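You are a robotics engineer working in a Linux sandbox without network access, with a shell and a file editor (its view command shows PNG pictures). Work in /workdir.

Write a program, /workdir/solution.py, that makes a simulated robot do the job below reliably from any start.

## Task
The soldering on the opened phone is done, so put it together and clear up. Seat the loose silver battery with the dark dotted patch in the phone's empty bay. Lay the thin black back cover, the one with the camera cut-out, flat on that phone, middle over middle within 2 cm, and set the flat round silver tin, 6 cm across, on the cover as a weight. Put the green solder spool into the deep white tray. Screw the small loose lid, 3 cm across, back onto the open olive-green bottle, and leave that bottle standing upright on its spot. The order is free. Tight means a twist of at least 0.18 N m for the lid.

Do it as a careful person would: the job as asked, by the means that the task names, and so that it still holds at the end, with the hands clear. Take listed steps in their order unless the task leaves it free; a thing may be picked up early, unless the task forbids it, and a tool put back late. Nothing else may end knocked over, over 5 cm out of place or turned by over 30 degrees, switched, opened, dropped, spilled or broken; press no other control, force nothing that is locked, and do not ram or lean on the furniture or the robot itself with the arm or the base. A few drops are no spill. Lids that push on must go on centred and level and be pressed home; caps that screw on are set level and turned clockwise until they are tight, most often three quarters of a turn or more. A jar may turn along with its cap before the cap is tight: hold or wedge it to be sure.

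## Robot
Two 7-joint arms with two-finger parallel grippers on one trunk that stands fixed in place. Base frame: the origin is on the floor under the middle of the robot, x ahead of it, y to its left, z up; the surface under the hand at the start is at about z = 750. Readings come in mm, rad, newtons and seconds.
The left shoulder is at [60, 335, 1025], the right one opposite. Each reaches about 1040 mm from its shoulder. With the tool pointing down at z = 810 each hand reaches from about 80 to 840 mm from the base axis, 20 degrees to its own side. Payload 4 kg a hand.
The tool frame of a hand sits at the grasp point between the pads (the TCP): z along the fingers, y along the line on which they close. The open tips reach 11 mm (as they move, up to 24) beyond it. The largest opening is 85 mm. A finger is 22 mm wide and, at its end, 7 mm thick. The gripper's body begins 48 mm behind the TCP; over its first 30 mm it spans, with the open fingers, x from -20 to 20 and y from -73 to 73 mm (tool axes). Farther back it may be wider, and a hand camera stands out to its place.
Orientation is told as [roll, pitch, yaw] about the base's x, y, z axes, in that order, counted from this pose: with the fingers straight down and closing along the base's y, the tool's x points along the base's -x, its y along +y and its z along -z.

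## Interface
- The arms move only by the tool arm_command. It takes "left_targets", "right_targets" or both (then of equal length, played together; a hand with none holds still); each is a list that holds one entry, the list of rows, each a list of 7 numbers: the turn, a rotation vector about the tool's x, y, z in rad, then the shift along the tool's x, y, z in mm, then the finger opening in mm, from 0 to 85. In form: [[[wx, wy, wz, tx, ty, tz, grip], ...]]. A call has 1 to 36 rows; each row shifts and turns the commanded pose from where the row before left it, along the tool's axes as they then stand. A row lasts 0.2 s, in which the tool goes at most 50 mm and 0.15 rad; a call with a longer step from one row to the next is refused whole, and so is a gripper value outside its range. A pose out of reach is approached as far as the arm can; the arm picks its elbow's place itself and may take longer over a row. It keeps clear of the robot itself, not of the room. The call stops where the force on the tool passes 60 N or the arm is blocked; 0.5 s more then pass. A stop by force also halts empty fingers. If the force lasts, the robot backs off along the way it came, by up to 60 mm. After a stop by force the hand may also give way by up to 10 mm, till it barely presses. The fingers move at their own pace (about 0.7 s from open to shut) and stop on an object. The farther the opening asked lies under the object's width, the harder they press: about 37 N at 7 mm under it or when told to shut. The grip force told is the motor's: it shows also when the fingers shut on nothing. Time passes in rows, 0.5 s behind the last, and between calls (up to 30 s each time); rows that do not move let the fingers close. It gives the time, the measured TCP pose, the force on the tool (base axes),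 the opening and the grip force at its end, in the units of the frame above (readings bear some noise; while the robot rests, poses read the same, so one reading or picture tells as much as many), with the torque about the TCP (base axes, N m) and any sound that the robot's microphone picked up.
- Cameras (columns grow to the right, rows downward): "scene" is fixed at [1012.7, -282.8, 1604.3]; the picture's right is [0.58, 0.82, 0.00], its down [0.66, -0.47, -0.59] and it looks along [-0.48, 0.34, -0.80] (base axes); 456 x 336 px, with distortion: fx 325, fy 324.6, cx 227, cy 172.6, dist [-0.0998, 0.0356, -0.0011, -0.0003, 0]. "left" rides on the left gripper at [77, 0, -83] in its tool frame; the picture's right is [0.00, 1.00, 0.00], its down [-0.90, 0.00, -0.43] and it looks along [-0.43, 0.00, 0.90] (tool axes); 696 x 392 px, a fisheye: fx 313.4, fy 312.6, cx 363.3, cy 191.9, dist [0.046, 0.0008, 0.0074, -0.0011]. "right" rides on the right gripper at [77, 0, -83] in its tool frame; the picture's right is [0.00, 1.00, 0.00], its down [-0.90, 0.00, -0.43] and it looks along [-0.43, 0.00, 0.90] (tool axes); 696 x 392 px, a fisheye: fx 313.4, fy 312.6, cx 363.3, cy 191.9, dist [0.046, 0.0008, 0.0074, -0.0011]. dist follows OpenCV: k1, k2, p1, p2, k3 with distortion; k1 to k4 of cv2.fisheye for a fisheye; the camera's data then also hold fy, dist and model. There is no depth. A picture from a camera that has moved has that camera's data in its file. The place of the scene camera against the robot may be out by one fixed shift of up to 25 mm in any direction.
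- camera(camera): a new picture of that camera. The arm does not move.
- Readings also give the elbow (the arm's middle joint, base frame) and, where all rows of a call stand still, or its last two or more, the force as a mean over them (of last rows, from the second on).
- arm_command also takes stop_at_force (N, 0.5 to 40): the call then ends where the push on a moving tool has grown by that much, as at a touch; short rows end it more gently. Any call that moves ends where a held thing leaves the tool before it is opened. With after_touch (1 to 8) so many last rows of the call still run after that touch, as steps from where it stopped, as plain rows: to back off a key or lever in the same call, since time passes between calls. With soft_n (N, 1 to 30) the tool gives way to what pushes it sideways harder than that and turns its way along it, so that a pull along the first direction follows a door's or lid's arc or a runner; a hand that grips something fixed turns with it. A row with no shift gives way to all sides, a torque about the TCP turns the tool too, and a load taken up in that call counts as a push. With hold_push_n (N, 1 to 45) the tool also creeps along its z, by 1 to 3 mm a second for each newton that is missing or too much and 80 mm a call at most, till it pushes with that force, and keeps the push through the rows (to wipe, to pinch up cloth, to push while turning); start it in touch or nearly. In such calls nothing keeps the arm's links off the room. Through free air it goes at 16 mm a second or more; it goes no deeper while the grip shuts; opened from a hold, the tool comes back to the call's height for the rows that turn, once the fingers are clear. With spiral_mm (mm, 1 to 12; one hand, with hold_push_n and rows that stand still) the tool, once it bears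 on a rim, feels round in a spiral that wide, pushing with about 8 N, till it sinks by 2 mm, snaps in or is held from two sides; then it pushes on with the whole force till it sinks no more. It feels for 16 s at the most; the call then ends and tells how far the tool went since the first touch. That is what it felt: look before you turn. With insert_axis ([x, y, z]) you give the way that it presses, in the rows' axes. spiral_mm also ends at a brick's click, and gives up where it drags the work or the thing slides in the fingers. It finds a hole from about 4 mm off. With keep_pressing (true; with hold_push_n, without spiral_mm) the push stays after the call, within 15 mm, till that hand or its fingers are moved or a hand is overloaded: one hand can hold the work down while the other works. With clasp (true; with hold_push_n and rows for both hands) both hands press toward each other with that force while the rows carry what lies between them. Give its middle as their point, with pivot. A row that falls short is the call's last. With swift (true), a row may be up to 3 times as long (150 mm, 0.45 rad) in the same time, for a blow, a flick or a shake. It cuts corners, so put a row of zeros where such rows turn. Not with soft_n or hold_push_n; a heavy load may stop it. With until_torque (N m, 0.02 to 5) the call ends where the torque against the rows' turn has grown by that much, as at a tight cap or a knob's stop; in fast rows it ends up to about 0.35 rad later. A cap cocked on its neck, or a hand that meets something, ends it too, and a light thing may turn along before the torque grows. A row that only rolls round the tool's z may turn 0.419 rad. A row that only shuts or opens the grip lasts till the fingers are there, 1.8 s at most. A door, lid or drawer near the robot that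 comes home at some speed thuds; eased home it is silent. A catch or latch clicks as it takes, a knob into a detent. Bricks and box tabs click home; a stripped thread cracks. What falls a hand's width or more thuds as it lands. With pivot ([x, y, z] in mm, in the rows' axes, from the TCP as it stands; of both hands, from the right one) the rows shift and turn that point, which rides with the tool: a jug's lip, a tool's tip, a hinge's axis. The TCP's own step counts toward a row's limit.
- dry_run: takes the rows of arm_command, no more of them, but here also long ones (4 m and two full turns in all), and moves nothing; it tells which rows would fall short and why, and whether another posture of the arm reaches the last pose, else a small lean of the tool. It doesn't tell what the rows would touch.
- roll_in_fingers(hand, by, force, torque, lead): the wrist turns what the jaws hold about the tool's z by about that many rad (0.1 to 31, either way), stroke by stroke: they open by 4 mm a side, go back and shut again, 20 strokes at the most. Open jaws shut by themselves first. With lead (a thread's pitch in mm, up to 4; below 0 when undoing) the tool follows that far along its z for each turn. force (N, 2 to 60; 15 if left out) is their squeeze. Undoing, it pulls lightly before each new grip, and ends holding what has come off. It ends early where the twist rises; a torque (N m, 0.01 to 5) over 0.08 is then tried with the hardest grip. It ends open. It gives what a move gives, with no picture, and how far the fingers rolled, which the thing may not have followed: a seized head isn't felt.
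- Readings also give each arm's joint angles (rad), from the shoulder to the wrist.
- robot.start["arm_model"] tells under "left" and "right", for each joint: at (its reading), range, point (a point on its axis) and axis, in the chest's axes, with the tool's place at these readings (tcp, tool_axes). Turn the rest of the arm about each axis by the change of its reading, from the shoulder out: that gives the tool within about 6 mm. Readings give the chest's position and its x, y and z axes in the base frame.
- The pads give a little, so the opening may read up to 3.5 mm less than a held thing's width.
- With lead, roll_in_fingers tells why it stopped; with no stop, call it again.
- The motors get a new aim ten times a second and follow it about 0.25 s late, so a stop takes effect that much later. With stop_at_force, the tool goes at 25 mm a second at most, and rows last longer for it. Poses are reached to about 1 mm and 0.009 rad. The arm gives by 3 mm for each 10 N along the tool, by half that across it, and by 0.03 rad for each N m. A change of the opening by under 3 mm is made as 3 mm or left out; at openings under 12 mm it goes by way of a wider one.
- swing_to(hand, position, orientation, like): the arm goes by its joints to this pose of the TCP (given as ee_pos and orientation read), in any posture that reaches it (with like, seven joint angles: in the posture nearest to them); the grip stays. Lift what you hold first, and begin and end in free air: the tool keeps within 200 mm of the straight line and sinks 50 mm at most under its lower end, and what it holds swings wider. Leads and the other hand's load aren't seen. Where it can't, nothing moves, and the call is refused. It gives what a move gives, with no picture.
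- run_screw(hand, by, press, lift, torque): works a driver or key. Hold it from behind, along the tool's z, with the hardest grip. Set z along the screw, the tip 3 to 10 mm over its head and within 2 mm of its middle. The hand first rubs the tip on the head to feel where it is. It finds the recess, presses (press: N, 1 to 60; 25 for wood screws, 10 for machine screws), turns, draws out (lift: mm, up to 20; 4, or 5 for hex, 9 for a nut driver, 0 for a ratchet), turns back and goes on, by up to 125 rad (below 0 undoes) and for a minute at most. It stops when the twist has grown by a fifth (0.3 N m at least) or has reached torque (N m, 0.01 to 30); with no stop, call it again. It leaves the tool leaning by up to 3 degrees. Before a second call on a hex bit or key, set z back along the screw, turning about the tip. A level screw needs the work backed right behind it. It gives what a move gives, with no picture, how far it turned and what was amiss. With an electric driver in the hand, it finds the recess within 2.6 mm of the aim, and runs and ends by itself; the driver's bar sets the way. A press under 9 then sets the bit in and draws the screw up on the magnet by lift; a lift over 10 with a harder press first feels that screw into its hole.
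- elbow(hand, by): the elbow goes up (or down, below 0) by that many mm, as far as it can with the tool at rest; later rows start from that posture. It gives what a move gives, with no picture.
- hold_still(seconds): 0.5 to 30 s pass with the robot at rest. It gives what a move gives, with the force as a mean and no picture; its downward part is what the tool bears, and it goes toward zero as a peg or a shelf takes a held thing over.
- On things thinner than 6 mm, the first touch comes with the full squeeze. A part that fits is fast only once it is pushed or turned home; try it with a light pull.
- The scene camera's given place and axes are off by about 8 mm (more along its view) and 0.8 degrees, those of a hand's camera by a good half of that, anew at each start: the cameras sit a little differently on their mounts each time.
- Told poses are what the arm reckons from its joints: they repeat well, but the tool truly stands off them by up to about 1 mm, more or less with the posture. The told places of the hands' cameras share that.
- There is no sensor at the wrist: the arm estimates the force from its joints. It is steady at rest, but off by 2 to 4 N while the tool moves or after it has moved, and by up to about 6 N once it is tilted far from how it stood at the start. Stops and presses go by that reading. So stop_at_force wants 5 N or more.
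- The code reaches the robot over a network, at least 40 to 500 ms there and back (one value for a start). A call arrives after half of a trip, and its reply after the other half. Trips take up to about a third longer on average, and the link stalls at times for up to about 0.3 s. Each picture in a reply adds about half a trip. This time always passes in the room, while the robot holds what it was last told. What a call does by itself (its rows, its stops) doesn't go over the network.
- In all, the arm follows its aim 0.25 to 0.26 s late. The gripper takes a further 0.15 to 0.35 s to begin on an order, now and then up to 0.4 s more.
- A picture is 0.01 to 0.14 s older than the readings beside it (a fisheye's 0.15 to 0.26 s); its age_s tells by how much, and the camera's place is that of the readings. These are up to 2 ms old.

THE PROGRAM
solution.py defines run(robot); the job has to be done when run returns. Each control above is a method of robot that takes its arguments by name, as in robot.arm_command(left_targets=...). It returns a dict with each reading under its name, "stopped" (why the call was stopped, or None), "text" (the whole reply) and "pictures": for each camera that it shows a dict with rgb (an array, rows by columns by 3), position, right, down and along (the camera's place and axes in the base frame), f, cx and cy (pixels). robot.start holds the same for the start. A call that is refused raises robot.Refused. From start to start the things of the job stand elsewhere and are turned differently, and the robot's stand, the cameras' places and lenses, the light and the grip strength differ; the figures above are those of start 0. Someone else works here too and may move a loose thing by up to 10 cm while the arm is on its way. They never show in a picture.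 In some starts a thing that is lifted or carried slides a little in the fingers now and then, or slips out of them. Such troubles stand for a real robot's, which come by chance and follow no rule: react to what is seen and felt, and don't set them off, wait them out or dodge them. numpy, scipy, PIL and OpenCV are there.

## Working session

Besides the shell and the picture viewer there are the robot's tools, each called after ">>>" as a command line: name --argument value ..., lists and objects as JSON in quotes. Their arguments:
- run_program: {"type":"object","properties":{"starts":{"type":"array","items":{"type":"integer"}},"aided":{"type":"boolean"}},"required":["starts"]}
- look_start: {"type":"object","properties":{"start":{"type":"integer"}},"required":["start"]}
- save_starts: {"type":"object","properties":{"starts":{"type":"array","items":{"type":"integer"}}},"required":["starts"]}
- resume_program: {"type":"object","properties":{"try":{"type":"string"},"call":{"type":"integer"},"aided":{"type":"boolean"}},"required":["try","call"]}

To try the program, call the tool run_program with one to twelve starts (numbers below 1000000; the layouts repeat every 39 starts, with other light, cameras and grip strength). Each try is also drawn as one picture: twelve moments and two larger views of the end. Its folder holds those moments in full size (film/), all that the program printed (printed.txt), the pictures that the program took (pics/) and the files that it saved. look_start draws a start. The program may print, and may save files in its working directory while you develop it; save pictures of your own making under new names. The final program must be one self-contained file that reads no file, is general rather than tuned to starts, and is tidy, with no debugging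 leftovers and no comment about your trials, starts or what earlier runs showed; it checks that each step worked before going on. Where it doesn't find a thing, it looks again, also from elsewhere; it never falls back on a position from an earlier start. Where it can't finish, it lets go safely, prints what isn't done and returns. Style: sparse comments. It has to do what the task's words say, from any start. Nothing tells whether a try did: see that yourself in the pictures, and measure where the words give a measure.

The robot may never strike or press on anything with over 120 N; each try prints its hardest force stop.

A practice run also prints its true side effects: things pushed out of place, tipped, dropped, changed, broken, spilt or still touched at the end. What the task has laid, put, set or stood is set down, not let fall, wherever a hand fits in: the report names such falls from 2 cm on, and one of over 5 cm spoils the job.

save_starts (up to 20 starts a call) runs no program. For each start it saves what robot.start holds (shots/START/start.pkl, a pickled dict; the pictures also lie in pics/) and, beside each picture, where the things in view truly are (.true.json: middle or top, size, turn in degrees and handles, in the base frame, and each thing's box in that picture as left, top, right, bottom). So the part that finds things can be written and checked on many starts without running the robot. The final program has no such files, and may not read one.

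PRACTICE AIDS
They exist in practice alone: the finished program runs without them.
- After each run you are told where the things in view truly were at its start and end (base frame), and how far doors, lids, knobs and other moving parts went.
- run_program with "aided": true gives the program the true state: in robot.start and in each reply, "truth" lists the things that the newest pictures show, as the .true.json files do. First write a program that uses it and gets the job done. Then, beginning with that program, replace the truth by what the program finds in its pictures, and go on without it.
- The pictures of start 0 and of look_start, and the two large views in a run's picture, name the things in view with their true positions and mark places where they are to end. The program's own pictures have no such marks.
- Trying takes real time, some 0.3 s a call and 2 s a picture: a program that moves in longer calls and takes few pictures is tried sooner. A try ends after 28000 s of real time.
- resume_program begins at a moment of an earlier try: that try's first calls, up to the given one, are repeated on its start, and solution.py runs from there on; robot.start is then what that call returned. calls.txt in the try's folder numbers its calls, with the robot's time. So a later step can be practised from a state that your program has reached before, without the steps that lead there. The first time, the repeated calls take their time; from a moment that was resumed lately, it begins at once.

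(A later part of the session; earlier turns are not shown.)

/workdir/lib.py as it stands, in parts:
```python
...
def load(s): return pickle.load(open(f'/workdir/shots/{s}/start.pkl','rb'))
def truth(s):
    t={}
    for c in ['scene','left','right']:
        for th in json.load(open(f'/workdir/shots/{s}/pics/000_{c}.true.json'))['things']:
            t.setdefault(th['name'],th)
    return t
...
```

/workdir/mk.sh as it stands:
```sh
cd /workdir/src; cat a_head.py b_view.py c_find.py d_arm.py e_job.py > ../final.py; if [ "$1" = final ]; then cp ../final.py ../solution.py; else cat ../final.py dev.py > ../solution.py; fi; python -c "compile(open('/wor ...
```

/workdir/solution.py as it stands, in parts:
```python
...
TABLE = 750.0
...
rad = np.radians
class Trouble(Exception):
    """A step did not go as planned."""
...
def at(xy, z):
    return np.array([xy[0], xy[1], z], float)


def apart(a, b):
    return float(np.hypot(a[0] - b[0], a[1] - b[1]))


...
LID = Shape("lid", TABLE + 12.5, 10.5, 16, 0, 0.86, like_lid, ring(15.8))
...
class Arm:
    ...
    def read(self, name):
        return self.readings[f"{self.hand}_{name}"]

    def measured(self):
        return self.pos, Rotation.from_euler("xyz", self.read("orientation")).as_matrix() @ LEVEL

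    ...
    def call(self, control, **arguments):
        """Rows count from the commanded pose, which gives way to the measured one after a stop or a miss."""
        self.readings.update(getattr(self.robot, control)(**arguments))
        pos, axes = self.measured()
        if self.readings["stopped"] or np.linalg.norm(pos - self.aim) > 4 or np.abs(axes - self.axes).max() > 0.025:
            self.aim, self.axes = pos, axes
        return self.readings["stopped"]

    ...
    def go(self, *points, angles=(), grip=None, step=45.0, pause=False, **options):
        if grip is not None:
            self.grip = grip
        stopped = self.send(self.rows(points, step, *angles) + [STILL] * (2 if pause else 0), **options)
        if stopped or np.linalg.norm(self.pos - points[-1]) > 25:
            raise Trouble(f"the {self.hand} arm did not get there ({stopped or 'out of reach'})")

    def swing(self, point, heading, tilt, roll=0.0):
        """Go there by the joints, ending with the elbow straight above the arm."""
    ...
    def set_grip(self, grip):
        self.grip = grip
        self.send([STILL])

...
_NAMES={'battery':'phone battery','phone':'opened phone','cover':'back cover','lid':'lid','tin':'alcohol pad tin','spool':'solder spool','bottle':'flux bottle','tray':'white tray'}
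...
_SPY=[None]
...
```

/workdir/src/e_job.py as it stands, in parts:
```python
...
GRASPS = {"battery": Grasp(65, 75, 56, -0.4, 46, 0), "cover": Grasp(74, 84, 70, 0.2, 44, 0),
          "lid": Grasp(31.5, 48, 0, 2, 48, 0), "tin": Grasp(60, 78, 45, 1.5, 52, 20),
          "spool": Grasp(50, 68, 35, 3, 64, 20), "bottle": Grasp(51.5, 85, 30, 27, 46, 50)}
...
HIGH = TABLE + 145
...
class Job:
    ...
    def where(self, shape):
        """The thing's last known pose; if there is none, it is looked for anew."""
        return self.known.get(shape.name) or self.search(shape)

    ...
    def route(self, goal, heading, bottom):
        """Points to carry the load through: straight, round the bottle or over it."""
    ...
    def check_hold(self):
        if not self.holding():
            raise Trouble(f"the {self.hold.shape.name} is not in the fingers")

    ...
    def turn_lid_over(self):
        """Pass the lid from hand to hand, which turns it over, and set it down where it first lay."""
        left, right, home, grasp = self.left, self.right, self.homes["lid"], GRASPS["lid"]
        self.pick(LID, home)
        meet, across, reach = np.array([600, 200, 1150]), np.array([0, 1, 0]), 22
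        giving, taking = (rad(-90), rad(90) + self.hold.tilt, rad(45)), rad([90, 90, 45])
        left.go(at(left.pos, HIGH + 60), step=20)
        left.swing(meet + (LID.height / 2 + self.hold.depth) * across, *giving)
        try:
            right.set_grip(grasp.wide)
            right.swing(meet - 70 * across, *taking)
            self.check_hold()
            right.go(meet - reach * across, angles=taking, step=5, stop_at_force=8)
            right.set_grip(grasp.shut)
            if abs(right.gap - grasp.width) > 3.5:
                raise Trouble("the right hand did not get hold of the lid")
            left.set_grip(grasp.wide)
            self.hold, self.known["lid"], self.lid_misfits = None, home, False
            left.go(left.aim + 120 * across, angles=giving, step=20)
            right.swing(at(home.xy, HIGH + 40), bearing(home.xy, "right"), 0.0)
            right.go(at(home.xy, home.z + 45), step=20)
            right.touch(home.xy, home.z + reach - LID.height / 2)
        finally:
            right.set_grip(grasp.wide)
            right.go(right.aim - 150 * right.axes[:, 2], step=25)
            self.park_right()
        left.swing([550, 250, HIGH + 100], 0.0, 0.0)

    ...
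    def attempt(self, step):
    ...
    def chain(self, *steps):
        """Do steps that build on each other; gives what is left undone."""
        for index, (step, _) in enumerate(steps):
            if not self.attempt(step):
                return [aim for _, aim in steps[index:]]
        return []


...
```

>>> run_program --starts '[23,24,25]' --aided true

```text
start 23: the program ran to its end; ended at 84 s after 29 calls; force stops 0; side effects: flux bottle/cap is still touched; picture: runs/029_start23/film.png
truly, at the start (base frame, mm): phone battery middle [565.0, 251.0, 754.0], turned -6.0 degrees; phone battery bay top [374.0, -5.0, 755.0], turned -90.0 degrees; back cover middle [500.0, 103.0, 765.0], turned -85.0 degrees; opened phone middle [374.0, 13.0, 756.0], turned -90.0 degrees; alcohol pad tin middle [848.0, 361.0, 757.0], turned 69.0 degrees; solder spool middle [336.0, 277.0, 765.0], turned 17.0 degrees; white tray top [738.0, -87.0, 753.0], turned -64.0 degrees; flux bottle middle [854.0, 138.0, 791.0], turned 12.0 degrees; lamp head middle [421.0, -230.0, 1115.0], turned to -0.0 degrees (shut 0.0, open 50.0); mouse wheel middle [404.0, 376.0, 777.0], turned to -0.0 degrees (shut 0.0, open 360.0); secondary mouse button middle [405.0, 359.0, 771.0], turned to -0.0 degrees (shut 0.0, open 2.0); primary mouse button middle [406.0, 393.0, 771.0], turned to -0.0 degrees (shut 0.0, open 2.0); computer mouse middle [376.0, 376.0, 771.0], turned -91.0 degrees; job sheet middle [464.0, 390.0, 752.0], its own corners [[405.0, 455.0, 750.0], [385.0, 352.0, 752.0], [522.0, 324.0, 752.0], [543.0, 427.0, 752.0]], 100% lying open; mouse pad middle [456.0, 315.0, 751.0], turned -90.0 degrees; gooseneck lamp middle [461.0, -281.0, 947.0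], turned -90.0 degrees
truly, at the end (base frame, mm): phone battery middle [565.0, 251.0, 754.0], turned -6.0 degrees; phone battery bay top [374.0, -5.0, 755.0], turned -90.0 degrees; back cover middle [500.0, 103.0, 765.0], turned -85.0 degrees; opened phone middle [374.0, 13.0, 756.0], turned -90.0 degrees; alcohol pad tin middle [848.0, 361.0, 757.0], turned 69.0 degrees; solder spool middle [336.0, 277.0, 765.0], turned 17.0 degrees; white tray top [738.0, -87.0, 753.0], turned -64.0 degrees; flux bottle middle [854.0, 138.0, 791.0], turned 12.0 degrees; lid middle [360.0, 151.0, 935.0], turned -90.0 degrees; connector bracket middle [387.0, 242.0, 753.0], turned 25.0 degrees; sim card holder middle [448.0, 115.0, 755.0], turned -85.0 degrees; connector bracket middle [383.0, 254.0, 753.0], turned -140.0 degrees; phone case middle [462.0, 106.0, 758.0], turned -85.0 degrees; mouse pad middle [456.0, 315.0, 751.0], turned -90.0 degrees; secondary mouse button middle [405.0, 359.0, 771.0], turned to -0.0 degrees (shut 0.0, open 2.0); board holder middle [565.0, 124.0, 764.0], turned -90.0 degrees
truly, parts that move: lamp head turns from 0 (shut) to 50 (open) degrees: -0 at the start, -0 to -0 on the way, -0 at the end; mouse wheel turns from 0 (shut) to 360 (open) degrees: -0 at the start, -0 to -0 on the way, -0 at the end; secondary mouse button turns from 0 (shut) to 2 (open) degrees: -0 at the start, -0 to -0 on the way, -0 at the end; primary mouse button turns from 0 (shut) to 2 (open) degrees: -0 at the start, -0 to -0 on the way, -0 at the end; heating plate switch slides from 0 (shut) to 8 (open) mm: -0 at the start, -0 to -0 on the way, -0 at the end; holder jaw slides from 0 (shut) to 35 (open) mm: -0 at the start, -0 to -0 on the way, -0 at the end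; tweezers leg turns from 0 (shut) to 4 (open) degrees: -0 at the start, -0 to -0 on the way, -0 at the end
Traceback (most recent call last):
  File "solution.py", line 1253, in run
    try: _real_run(rb)
         ~~~~~~~~~^^^^
  File "solution.py", line 1262, in _real_run
    job.turn_lid_over()
    ~~~~~~~~~~~~~~~~~^^
  File "solution.py", line 1101, in turn_lid_over
    left.swing(meet + (LID.height / 2 + self.hold.depth) * across, *giving)
    ~~~~~~~~~~^^^^^^^^^^^^^^^^^^^^^^^^^^^^^^^^^^^^^^^^^^^^^^^^^^^^^^^^^^^^^
  File "solution.py", line 516, in swing
    stopped = self.call("swing_to", hand=self.hand, position=[float(v) for v in point],
  File "solution.py", line 465, in call
    self.readings.update(getattr(self.robot, control)(**arguments))
                         ~~~~~~~~~~~~~~~~~~~~~~~~~~~~^^^^^^^^^^^^^
  File "solution.py", line 1224, in g
    r=f(**k); s.log.append((n,k,r)); s.upd(r)
Refused: it found no way there; nothing moved
t 83.5

start 24: the program ran to its end; ended at 628 s after 226 calls; force stops 0; side effects: none; picture: runs/029_start24/film.png
truly, at the start (base frame, mm): phone battery middle [662.0, 212.0, 754.0], turned -122.0 degrees; phone battery bay top [474.0, -55.0, 755.0], turned -90.0 degrees; back cover middle [600.0, 53.0, 765.0], turned -85.0 degrees; opened phone middle [474.0, -37.0, 756.0], turned -90.0 degrees; alcohol pad tin middle [870.0, -9.0, 757.0], turned 0.0 degrees; solder spool middle [552.0, 222.0, 765.0], turned 107.0 degrees; white tray top [815.0, -202.0, 753.0], turned -83.0 degrees; flux bottle middle [807.0, 98.0, 791.0], turned -90.0 degrees; lamp head middle [521.0, -280.0, 1115.0], turned to -0.0 degrees (shut 0.0, open 50.0); secondary mouse button middle [505.0, 309.0, 771.0],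 turned to -0.0 degrees (shut 0.0, open 2.0); computer mouse middle [476.0, 326.0, 771.0], turned -91.0 degrees; primary mouse button middle [506.0, 343.0, 771.0], turned to -0.0 degrees (shut 0.0, open 2.0); mouse pad middle [556.0, 265.0, 751.0], turned -90.0 degrees; job sheet middle [564.0, 340.0, 752.0], its own corners [[505.0, 405.0, 750.0], [485.0, 302.0, 752.0], [622.0, 274.0, 752.0], [643.0, 377.0, 752.0]], 100% lying open; gooseneck lamp middle [561.0, -331.0, 947.0], turned -90.0 degrees; precision screwdriver middle [509.0, -183.0, 762.0], turned 15.0 degrees
truly, at the end (base frame, mm): phone battery middle [662.0, 212.0, 754.0], turned -122.0 degrees; phone battery bay top [474.0, -55.0, 755.0], turned -90.0 degrees; back cover middle [600.0, 53.0, 765.0], turned -85.0 degrees; opened phone middle [474.0, -37.0, 756.0], turned -90.0 degrees; alcohol pad tin middle [870.0, -9.0, 757.0], turned 0.0 degrees; solder spool middle [552.0, 222.0, 765.0], turned 107.0 degrees; white tray top [815.0, -202.0, 753.0], turned -83.0 degrees; flux bottle middle [808.0, 97.0, 791.0], turned -104.0 degrees; lid middle [808.0, 97.0, 831.0], turned 83.0 degrees; desolder wick reel middle [693.0, 50.0, 766.0], turned -80.0 degrees; board holder middle [665.0, 74.0, 764.0], turned -90.0 degrees; holder jaw middle [665.0, 33.0, 767.0], slid to -0.0 (shut 0.0, open 35.0); cleaning sponge middle [850.0, 200.0, 761.0]; rosin pot middle [679.0, -32.0, 758.0], turned -90.0 degrees; phone case middle [562.0, 56.0, 758.0], turned -85.0 degrees; cap of the black glue tube middle [686.0, -109.0, 770.0], turned 26.0 degrees
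truly, parts that move: lamp head turns from 0 (shut) to 50 (open) degrees: -0 at the start, -0 to -0 on the way, -0 at the end; secondary mouse button turns from 0 (shut) to 2 (open) degrees: -0 at the start, -0 to -0 on the way, -0 at the end; primary mouse button turns from 0 (shut) to 2 (open) degrees: -0 at the start, -0 to -0 on the way, -0 at the end; mouse wheel turns from 0 (shut) to 360 (open) degrees: -0 at the start, -0 to -0 on the way, -0 at the end; tweezers leg turns from 0 (shut) to 4 (open) degrees: -0 at the start, -0 to -0 on the way, -0 at the end; holder jaw slides from 0 (shut) to 35 (open) mm: -0 at the start, -0 to -0 on the way, -0 at the end; heating plate switch slides from 0 (shut) to 8 (open) mm: -0 at the start, -0 to -0 on the way, -0 at the end; speaker plate screw turns from 0 (shut) to 1080 (open) degrees: 0 at the start, 0 to 0 on the way, 0 at the end
close_bottle: the lid does not find the thread
[] []
t 627.0

start 25: the program ran to its end; ended at 109 s after 42 calls; force stops 0; side effects: none; picture: runs/029_start25/film.png
truly, at the start (base frame, mm): phone battery middle [650.0, 230.0, 754.0], turned -90.0 degrees; phone battery bay top [474.0, -55.0, 755.0], turned -90.0 degrees; back cover middle [600.0, 53.0, 765.0], turned -85.0 degrees; opened phone middle [474.0, -37.0, 756.0], turned -90.0 degrees; alcohol pad tin middle [960.0, 291.0, 757.0], turned -167.0 degrees; solder spool middle [537.0, 208.0, 765.0], turned 150.0 degrees; white tray top [807.0, -164.0, 753.0], turned 80.0 degrees; flux bottle middle [762.0, 195.0, 791.0], turned 51.0 degrees; lamp head middle [521.0, -280.0, 1115.0], turned to -0.0 degrees (shut 0.0, open 50.0); gooseneck lamp middle [561.0, -331.0, 947.0], turned -90.0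 degrees; precision screwdriver middle [509.0, -183.0, 762.0], turned 15.0 degrees; mouse wheel middle [504.0, 326.0, 777.0], turned to -0.0 degrees (shut 0.0, open 360.0); tweezers middle [520.0, -178.0, 755.0], turned -130.0 degrees; secondary mouse button middle [505.0, 309.0, 771.0], turned to -0.0 degrees (shut 0.0, open 2.0); tweezers leg middle [528.0, -175.0, 755.0], turned to -0.0 degrees (shut 0.0, open 4.0); primary mouse button middle [506.0, 343.0, 771.0], turned to -0.0 degrees (shut 0.0, open 2.0)
truly, at the end (base frame, mm): phone battery middle [650.0, 230.0, 754.0], turned -90.0 degrees; phone battery bay top [474.0, -55.0, 755.0], turned -90.0 degrees; back cover middle [600.0, 53.0, 765.0], turned -85.0 degrees; opened phone middle [474.0, -37.0, 756.0], turned -90.0 degrees; alcohol pad tin middle [960.0, 291.0, 757.0], turned -167.0 degrees; solder spool middle [537.0, 208.0, 765.0], turned 150.0 degrees; white tray top [807.0, -164.0, 753.0], turned 80.0 degrees; flux bottle middle [762.0, 195.0, 791.0], turned 51.0 degrees; lamp head middle [521.0, -280.0, 1115.0], turned to -0.0 degrees (shut 0.0, open 50.0); mouse wheel middle [504.0, 326.0, 777.0], turned to -0.0 degrees (shut 0.0, open 360.0); primary mouse button middle [506.0, 343.0, 771.0], turned to -0.0 degrees (shut 0.0, open 2.0); secondary mouse button middle [505.0, 309.0, 771.0], turned to -0.0 degrees (shut 0.0, open 2.0); job sheet middle [564.0, 340.0, 752.0], its own corners [[505.0, 405.0, 750.0], [485.0, 302.0, 752.0], [622.0, 274.0, 752.0], [643.0, 377.0, 752.0]], 100% lying open; computer mouse middle [476.0, 326.0, 771.0], turned -91.0 degrees; heating plate switch middle [695.0, 470.0, 773.0], slid to -0.0 (shut 0.0, open 8.0); mouse pad middle [556.0, 265.0, 751.0],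 turned -90.0 degrees
truly, parts that move: lamp head turns from 0 (shut) to 50 (open) degrees: -0 at the start, -0 to -0 on the way, -0 at the end; mouse wheel turns from 0 (shut) to 360 (open) degrees: -0 at the start, -0 to -0 on the way, -0 at the end; secondary mouse button turns from 0 (shut) to 2 (open) degrees: -0 at the start, -0 to -0 on the way, -0 at the end; tweezers leg turns from 0 (shut) to 4 (open) degrees: -0 at the start, -0 to -0 on the way, -0 at the end; primary mouse button turns from 0 (shut) to 2 (open) degrees: -0 at the start, -0 to -0 on the way, -0 at the end; holder jaw slides from 0 (shut) to 35 (open) mm: -0 at the start, -0 to -0 on the way, -0 at the end; heating plate switch slides from 0 (shut) to 8 (open) mm: -0 at the start, -0 to -0 on the way, -0 at the end; speaker plate screw turns from 0 (shut) to 1080 (open) degrees: 0 at the start, 0 to 0 on the way, 0 at the end
Traceback (most recent call last):
  File "solution.py", line 1253, in run
    try: _real_run(rb)
         ~~~~~~~~~^^^^
  File "solution.py", line 1262, in _real_run
    job.turn_lid_over()
    ~~~~~~~~~~~~~~~~~^^
  File "solution.py", line 1120, in turn_lid_over
    left.swing([550, 250, HIGH + 100], 0.0, 0.0)
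    ~~~~~~~~~~^^^^^^^^^^^^^^^^^^^^^^^^^^^^^^^^^^
  File "solution.py", line 516, in swing
    stopped = self.call("swing_to", hand=self.hand, position=[float(v) for v in point],
  File "solution.py", line 465, in call
    self.readings.update(getattr(self.robot, control)(**arguments))
                         ~~~~~~~~~~~~~~~~~~~~~~~~~~~~^^^^^^^^^^^^^
  File "solution.py", line 1224, in g
    r=f(**k); s.log.append((n,k,r)); s.upd(r)
Refused: it found no way there; nothing moved
t 108.8
```

```bash
cd /workdir; sed -n '30,200p' runs/029_start24/trace.txt | grep -v "LOC\|SET\|  pic" | cut -c1-175 | awk 'NR<28 || NR>62' | head -110; echo; tail -12 runs/029_start25/trace.txt | cut -c1-170; python - <<'E'
import pickle
s=pickle.load(open('runs/028_start16/log.pkl','rb'))[0][2]
print(s['arm_model']['left']['range'],s['arm_model']['right']['range'])
E
```

```text
21 t59 l go<fly<visit [462.0, 98.8, 895.1] F [0.6, 0.0, 1.0] g 48.3 q    
22 t60 l go<fly<visit [461.5, 98.8, 847.3] F [-0.7, 0.4, 1.3] g 48.3 q    
24 t62 l go<pick<turn_lid_over [461.1, 100.1, 813.1] F [-0.4, 0.5, 1.2] g 48.3 q    
25 t66 l touch<pick<turn_lid_over [462.0, 99.7, 775.6] F [-0.5, -0.4, 2.7] g 48.3 q  stopped in row 14 (left hand): the force on the tool changed by as muc  
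26 t67 l go<pick<turn_lid_over [459.8, 100.0, 780.1] F [0.0, 0.1, 1.0] g 48.3 q    
27 t69 l set_grip<grip<pick [460.0, 100.0, 780.1] F [0.0, 0.1, 1.0] g 31.5 q    
28 t72 l go<turn_lid_over<_real_run [459.3, 100.7, 955.1] F [0.3, 0.7, -0.5] g 31.5 q    
29 t84 l swing<turn_lid_over<_real_run [599.9, 222.5, 1150.4] F [1.7, -0.4, 0.9] g 31.5 q [-0.8, 1.1, -1.2, 1.3, -0.6, 1.3, 2.6]   
30 t86 r set_grip<turn_lid_over<_real_run [729.8, -189.9, 1240.2] F [4.2, -0.6, -1.8] g 48.3 q    
31 t91 r swing<turn_lid_over<_real_run [600.5, 129.6, 1149.8] F [-0.1, 0.6, -0.3] g 48.3 q [-0.2, 1.0, -1.0, 1.3, -1.0, 0.8, 1.3]   
32 t94 r go<turn_lid_over<_real_run [599.8, 178.5, 1150.0] F [0.8, 0.0, 0.0] g 48.3 q    
33 t96 r set_grip<turn_lid_over<_real_run [599.6, 178.2, 1150.2] F [0.5, -0.6, 0.7] g 30.8 q    
34 t97 l set_grip<turn_lid_over<_real_run [600.2, 222.9, 1150.1] F [1.8, 0.0, 1.3] g 48.3 q    
35 t99 l go<turn_lid_over<_real_run [600.2, 343.2, 1149.9] F [2.0, -0.7, 0.8] g 48.3 q    
36 t104 r swing<turn_lid_over<_real_run [461.0, 98.4, 935.0] F [0.3, 0.4, -2.0] g 30.8 q [1.0, 0.8, 0.3, 1.1, -0.2, 1.3, 0.2]   
37 t107 r go<turn_lid_over<_real_run [460.7, 98.8, 807.9] F [0.2, -0.8, -1.2] g 30.8 q    
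38 t110 r touch<turn_lid_over<_real_run [460.3, 99.1, 781.0] F [0.6, 0.5, 0.9] g 30.8 q  stopped in row 12 (right hand): the force on the tool changed by as mu  
39 t112 r set_grip<turn_lid_over<_real_run [460.4, 99.1, 781.0] F [0.7, 0.6, 0.3] g 47.9 q    
40 t114 r go<turn_lid_over<_real_run [461.6, 98.4, 931.5] F [0.7, 0.0, -3.8] g 47.9 q    
41 t118 r swing<park_right<turn_lid_over [730.2, -190.7, 1240.6] F [5.2, 0.1, -2.4] g 47.9 q [0.2, 0.2, -0.0, 1.5, -0.0, 0.3, 0.0]   
42 t126 l swing<turn_lid_over<_real_run [550.1, 249.9, 994.9] F [0.7, -0.9, 1.2] g 48.3 q [0.3, 0.5, 0.3, 1.4, -0.1, 1.3, -0.0]   
43 t129 l go<fly<look_round [380.0, 44.0, 925.7] F [-0.3, -0.4, 0.8] g 85.1 q    
44 t130 l go<fly<look_round [380.0, 44.0, 925.8] F [-0.1, -0.4, 0.9] g 85.1 q    
46 t134 l go<fly<look_round [468.9, 195.8, 926.4] F [-0.8, -0.8, 0.2] g 85.1 q    
47 t135 l go<fly<look_round [469.2, 196.3, 926.0] F [-0.9, -0.9, 0.3] g 85.1 q    
===== close_bottle
49 t140 l go<fly<look_round [571.2, 142.5, 925.5] F [-1.5, 0.8, 0.3] g 85.1 q    
97 t224 l touch<start_lid<close_bottle [736.6, 296.8, 858.7] F [0.0, 0.6, 3.4] g 31.5 q  stopped in row 8 (left hand): the force on the tool changed by as much  
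98 t225 l go<touch<start_lid [736.3, 296.5, 862.6] F [-0.2, 0.0, 1.8] g 31.5 q    
99 t227 l touch<start_lid<close_bottle [736.9, 296.3, 858.8] F [-0.6, 0.1, 3.1] g 31.5 q  stopped in row 6 (left hand): the force on the tool changed by as much  
100 t228 l start_lid<close_bottle<_real_run [737.4, 296.0, 858.8] F [-2.4, 0.3, 10.0] g 31.5 q    
101 t246 l start_lid<close_bottle<_real_run [735.5, 290.3, 858.5] F [2.2, -0.8, 7.5] g 31.5 q    
102 t248 l start_lid<close_bottle<_real_run [732.3, 289.7, 865.2] F [0.1, 0.0, 0.5] g 31.5 q    
103 t249 l go<start_lid<close_bottle [740.5, 295.9, 869.4] F [0.4, -0.6, 1.2] g 31.5 q    
104 t252 l touch<start_lid<close_bottle [740.8, 296.4, 858.8] F [-0.4, -0.3, 2.1] g 31.5 q  stopped in row 8 (left hand): the force on the tool changed by as much  
105 t252 l go<touch<start_lid [740.3, 296.2, 862.8] F [-0.1, -0.4, 0.1] g 31.5 q    
106 t255 l touch<start_lid<close_bottle [739.3, 295.8, 858.8] F [-0.9, -0.8, 1.0] g 31.5 q  stopped in row 6 (left hand): the force on the tool changed by as much  
107 t256 l start_lid<close_bottle<_real_run [739.8, 295.8, 858.6] F [-3.3, -0.7, 10.1] g 31.5 q    
108 t274 l start_lid<close_bottle<_real_run [737.6, 290.9, 858.5] F [3.9, -1.4, 9.0] g 31.5 q    
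109 t276 l start_lid<close_bottle<_real_run [734.2, 291.7, 865.2] F [0.5, -0.7, 0.5] g 31.5 q    
110 t277 l go<start_lid<close_bottle [734.3, 295.9, 869.1] F [-0.5, -1.8, 0.8] g 31.5 q    
111 t280 l touch<start_lid<close_bottle [734.5, 296.3, 858.7] F [-1.1, -1.0, 2.1] g 31.5 q  stopped in row 8 (left hand): the force on the tool changed by as much  
112 t281 l go<touch<start_lid [733.7, 296.1, 861.9] F [-0.7, -0.9, -0.1] g 31.5 q    
113 t283 l touch<start_lid<close_bottle [733.7, 296.1, 858.6] F [-0.6, -1.0, 1.5] g 31.5 q  stopped in row 6 (left hand): the force on the tool changed by as much  
114 t285 l start_lid<close_bottle<_real_run [734.6, 296.4, 858.3] F [-2.8, -0.9, 9.6] g 31.5 q    
115 t302 l start_lid<close_bottle<_real_run [732.1, 290.8, 858.4] F [2.7, 0.1, 9.2] g 31.5 q    
116 t304 l start_lid<close_bottle<_real_run [729.1, 291.1, 865.3] F [0.3, -1.0, 0.6] g 31.5 q    
117 t305 l go<start_lid<close_bottle [737.5, 299.0, 869.3] F [-0.2, -0.1, 2.3] g 31.5 q    
118 t308 l touch<start_lid<close_bottle [737.0, 299.2, 858.5] F [-0.5, 0.4, 3.9] g 31.5 q  stopped in row 8 (left hand): the force on the tool changed by as much  
119 t309 l go<touch<start_lid [737.3, 299.1, 862.9] F [0.0, -0.3, 1.4] g 31.5 q    
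120 t311 l touch<start_lid<close_bottle [736.8, 299.0, 858.6] F [-0.3, -0.1, 3.0] g 31.5 q  stopped in row 6 (left hand): the force on the tool changed by as much  
121 t313 l start_lid<close_bottle<_real_run [737.3, 298.9, 858.4] F [-2.0, 0.3, 9.6] g 31.5 q    
122 t330 l start_lid<close_bottle<_real_run [734.4, 294.5, 858.8] F [2.8, -0.9, 9.1] g 31.5 q    
123 t332 l start_lid<close_bottle<_real_run [731.7, 294.9, 864.4] F [0.1, -0.9, 0.3] g 31.5 q    
124 t334 l go<start_lid<close_bottle [737.1, 292.6, 870.6] F [0.2, -1.0, 0.3] g 31.5 q    
125 t336 l touch<start_lid<close_bottle [736.5, 292.9, 858.6] F [-0.3, -0.3, 2.6] g 31.5 q  stopped in row 8 (left hand): the force on the tool changed by as much  
126 t337 l go<touch<start_lid [737.1, 292.9, 863.1] F [0.0, -0.2, 1.7] g 31.5 q    
127 t339 l touch<start_lid<close_bottle [737.1, 293.2, 858.6] F [-0.4, -0.5, 2.8] g 31.5 q  stopped in row 6 (left hand): the force on the tool changed by as much  
128 t341 l start_lid<close_bottle<_real_run [737.8, 293.3, 858.5] F [-2.4, -0.3, 9.5] g 31.5 q    
129 t358 l start_lid<close_bottle<_real_run [735.3, 287.9, 858.5] F [3.0, -0.5, 7.9] g 31.2 q    
130 t361 l start_lid<close_bottle<_real_run [732.1, 288.1, 863.9] F [0.1, -1.4, 1.1] g 31.2 q    
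!!!!! let_go the lid does not find the thread
131 t363 l go<release_bottle<let_go [732.5, 288.2, 906.0] F [-1.3, -1.2, 1.4] g 31.2 q    
132 t364 l go<release_bottle<let_go [634.3, 405.5, 905.2] F [0.5, -0.7, 2.2] g 31.2 q    
133 t366 r set_grip<release_bottle<let_go [731.9, 290.2, 805.6] F [2.5, -0.5, -2.2] g 84.7 q    
134 t369 r go<release_bottle<let_go [680.0, 241.2, 957.8] F [2.5, -0.2, -2.2] g 84.7 q    
135 t372 r swing<park_right<release_bottle [729.6, -189.6, 1240.2] F [4.8, -0.7, -2.2] g 84.7 q [0.2, 0.2, -0.0, 1.5, 0.0, 0.3, 0.0]   
136 t375 l go<carry<let_go [635.1, 405.5, 822.7] F [-0.7, -0.9, 2.3] g 31.2 q    
137 t379 l go<carry<let_go [461.3, 98.2, 822.7] F [-1.0, -0.5, 1.1] g 31.2 q    
138 t380 l go<set_down<let_go [461.4, 98.3, 807.2] F [-0.9, 0.6, 1.8] g 31.2 q    
139 t384 l touch<set_down<let_go [461.2, 98.3, 778.3] F [-1.6, 0.1, 2.6] g 31.2 q  stopped in row 13 (left hand): the force on the tool changed by as muc  
140 t385 l set_grip<set_down<let_go [461.2, 98.3, 778.2] F [-1.4, 0.3, 1.9] g 39.9 q    
141 t387 l go<draw_back<set_down [461.2, 98.3, 848.4] F [-0.4, -0.7, 1.6] g 40.3 q    
142 t389 l go<draw_back<set_down [461.5, 97.9, 848.1] F [-0.2, -0.6, 1.7] g 48.3 q    
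143 t390 l go<fly<visit [462.4, 98.2, 894.8] F [-0.5, 0.0, 1.6] g 48.3 q    
144 t392 l go<fly<visit [461.2, 98.9, 895.0] F [-0.2, -0.1, 0.9] g 48.3 q    
145 t394 l go<fly<visit [461.2, 98.9, 849.1] F [-0.6, -1.0, 1.4] g 48.3 q    
147 t396 l go<pick<turn_lid_over [460.9, 97.5, 814.9] F [-2.2, 0.2, 2.0] g 48.3 q    
148 t400 l touch<pick<turn_lid_over [461.1, 98.1, 775.7] F [-0.6, -0.7, 2.5] g 47.9 q  stopped in row 16 (left hand): the force on the tool changed by as muc  
149 t401 l go<pick<turn_lid_over [460.7, 97.1, 780.1] F [-0.3, -0.6, 1.0] g 48.3 q    
150 t402 l set_grip<grip<pick [460.8, 97.3, 780.1] F [-0.5, -0.6, 1.1] g 30.8 q    
151 t405 l go<turn_lid_over<close_bottle [461.0, 97.4, 955.3] F [-1.2, -0.3, 0.5] g 30.8 q    
152 t415 l swing<turn_lid_over<close_bottle [600.5, 221.2, 1150.6] F [1.3, -1.0, -0.7] g 30.8 q [-0.8, 1.1, -1.2, 1.3, -0.6, 1.3, 2.6]   
153 t417 r set_grip<turn_lid_over<close_bottle [729.8, -189.6, 1239.8] F [3.9, -1.2, -0.4] g 47.9 q    
154 t422 r swing<turn_lid_over<close_bottle [599.4, 129.8, 1150.1] F [0.9, 1.8, 0.4] g 47.9 q [-0.2, 1.0, -1.0, 1.3, -1.1, 0.8, 1.3]   
155 t425 r go<turn_lid_over<close_bottle [600.7, 178.1, 1149.4] F [-0.5, 0.3, 0.0] g 47.9 q    
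156 t427 r set_grip<turn_lid_over<close_bottle [600.6, 177.8, 1149.5] F [-0.4, 0.1, -0.1] g 31.5 q    
157 t428 l set_grip<turn_lid_over<close_bottle [600.0, 221.4, 1150.1] F [1.6, -0.6, 0.3] g 47.9 q    
158 t431 l go<turn_lid_over<close_bottle [600.3, 341.1, 1150.3] F [1.6, -0.8, 1.0] g 47.9 q    
159 t436 r swing<turn_lid_over<close_bottle [461.3, 98.6, 935.0] F [0.7, -0.5, -1.5] g 31.5 q [1.0, 0.8, 0.3, 1.1, -0.2, 1.3, 0.2]   
160 t438 r go<turn_lid_over<close_bottle [460.9, 98.5, 808.0] F [0.1, -0.1, 0.2] g 31.5 q    
161 t441 r touch<turn_lid_over<close_bottle [461.5, 98.5, 779.9] F [-0.4, -0.7, 1.7] g 31.5 q  stopped in row 13 (right hand): the force on the tool changed by as mu  
162 t443 r set_grip<turn_lid_over<close_bottle [461.5, 98.5, 779.9] F [-0.2, -0.6, 1.3] g 48.3 q    
163 t445 r go<turn_lid_over<close_bottle [460.6, 98.5, 930.0] F [1.5, -0.1, -1.6] g 48.3 q    
164 t449 r swing<park_right<turn_lid_over [730.1, -190.2, 1240.2] F [3.3, -0.2, -2.1] g 48.3 q [0.2, 0.2, -0.0, 1.5, -0.0, 0.3, 0.0]   
165 t457 l swing<turn_lid_over<close_bottle [549.6, 249.9, 995.4] F [-0.8, -0.5, 1.6] g 47.9 q [0.3, 0.5, 0.3, 1.4, -0.1, 1.3, -0.1]   
166 t460 l go<fly<visit [699.5, 336.6, 895.6] F [-1.0, -0.8, 0.9] g 50.9 q    
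167 t462 l go<fly<visit [699.6, 336.5, 882.7] F [-1.1, -1.0, 1.8] g 50.9 q    
169 t464 l go<fly<visit [699.9, 337.2, 895.0] F [-1.0, -0.7, 1.5] g 50.9 q    
170 t467 l go<fly<visit [460.9, 98.6, 894.6] F [-0.5, 0.0, 1.3] g 47.9 q    

30 t80 r set_grip<turn_lid_over<_real_run [729.9, -190.1, 1240.0] F [-0.3, 0.4, 2.3] g 48.7 q    
31 t84 r swing<turn_lid_over<_real_run [599.7, 130.5, 1149.6] F [0.9, -1.2, -1.6] g 48.7 q [-0.2, 1.0, -1.0, 1.3, -1.0, 0.8, 1.3]   
32 t87 r go<turn_lid_over<_real_run [600.1, 178.3, 1150.2] F [2.3, -2.2, -2.0] g 48.7 q    
33 t89 r set_grip<turn_lid_over<_real_run [600.0, 177.9, 1150.3] F [2.0, -2.4, -1.7] g 30.7 q    
34 t90 l set_grip<turn_lid_over<_real_run [600.3, 222.5, 1149.9] F [-1.1, -2.6, -0.4] g 48.4 q    
35 t92 l go<turn_lid_over<_real_run [600.1, 342.9, 1149.7] F [0.2, -2.0, 0.5] g 48.4 q    
36 t97 r swing<turn_lid_over<_real_run [459.7, 99.2, 934.3] F [-0.5, 0.8, 0.9] g 30.7 q [1.0, 0.8, 0.3, 1.1, -0.2, 1.3, 0.2]   
37 t99 r go<turn_lid_over<_real_run [459.8, 98.1, 808.0] F [-1.3, 1.3, 2.6] g 30.7 q    
38 t102 r touch<turn_lid_over<_real_run [459.9, 97.7, 781.8] F [0.2, 1.1, 2.5] g 30.7 q  stopped in row 13 (right hand): the force on the tool changed by as mu  
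39 t103 r set_grip<turn_lid_over<_real_run [460.0, 97.7, 781.7] F [0.3, 1.2, 1.9] g 48.0 q    
40 t105 r go<turn_lid_over<_real_run [459.6, 98.5, 931.8] F [-2.2, 0.3, -0.6] g 48.0 q    
41 t109 r swing<park_right<turn_lid_over [730.0, -190.3, 1240.0] F [1.1, -2.5, 1.0] g 48.0 q [0.2, 0.2, 0.0, 1.5, -0.0, 0.3, 0.0]   
[[-3.05433, 3.05433], [-2.19911, 2.19911], [-3.05433, 3.05433], [0.03491, 2.53073], [-3.05433, 3.05433], [-2.04204, 2.04204], [-3.05433, 3.05433]] [[-3.05433, 3.05433], [-2.19911, 2.19911], [-3.05433, 3.05433], [0.03491, 2.53073], [-3.05433, 3.05433], [-2.04204, 2.04204], [-3.05433, 3.05433]]
```

```bash
cd /workdir; python - <<'E'
p='/workdir/src/e_job.py'; s=open(p).read()
s=s.replace("rad(90) + self.hold.tilt, rad(45)), rad([90, 90, 45])","rad(90) + self.hold.tilt, rad(-45)), rad([90, 90, -45])")
s=s.replace('''        left.go(at(left.pos, HIGH + 60), step=20)
        left.swing(meet + (LID.height / 2 + self.hold.depth) * across, *giving)
''','''        left.go(at(left.pos, HIGH), step=20)
        left.go(meet + (LID.height / 2 + self.hold.depth) * across, angles=giving, step=30, pause=True)
''')
s=s.replace('''        left.swing([550, 250, HIGH + 100], 0.0, 0.0)
''','''        left.go(at(left.pos, HIGH + 100), angles=(0.0, 0.0))
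''')
open(p,'w').write(s)
E
cat > src/exp.py <<'E'

import random
class Stage(Job):
    todo={}
    def carry(s,xy,heading):
        name=s.hold.shape.name; arm=s.left
        if s.todo.get(name) and apart(arm.pos,xy)>60:
            share=s.todo[name].pop(0)
            bottom=TABLE+GRASPS[name].lift; level=bottom+s.hold.shape.height+s.hold.depth
            arm.go(at(arm.pos,level),step=15); s.check_hold()
            rows=arm.rows(s.route(at(xy,level),heading,bottom),30,heading,s.hold.tilt)
            k=max(0,int(share*len(rows))-2); g=min(85,GRASPS[name].width+8)
            part=[[float(v) for v in r]+[float(arm.grip if i<k else g)] for i,r in enumerate(rows[:min(k+5,36)])]
            arm.call('arm_command',left_targets=[part]); arm.aim,arm.axes=arm.measured(); arm.grip=0 ; arm.set_grip(max(0,GRASPS[name].width-12))
            t=_SPY[0].truth.get(_NAMES[name]); print('staged drop',name,round(share,2),t['centre'],t.get('yaw'),'tilt',t.get('tilt'))
            raise Trouble('staged')
        return super().carry(xy,heading)
def _real_run(robot):
    rnd=random.Random(int(robot.start['left_ee_pos'][0]*10))
    job=Stage(robot); job.attempt(job.prepare)
    job.todo={'battery':[rnd.uniform(.35,.7),rnd.uniform(.4,.9)],'cover':[rnd.uniform(.2,.8),rnd.uniform(.3,.9)]}
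    print(job.chain((job.seat_battery,'battery'),(job.lay_cover,'cover')))
    job.homes['lid']=job.where(LID)
    job.attempt(job.turn_lid_over)
E
sh mk.sh; cat src/exp.py >> solution.py
```

```text
1207 ../final.py
```

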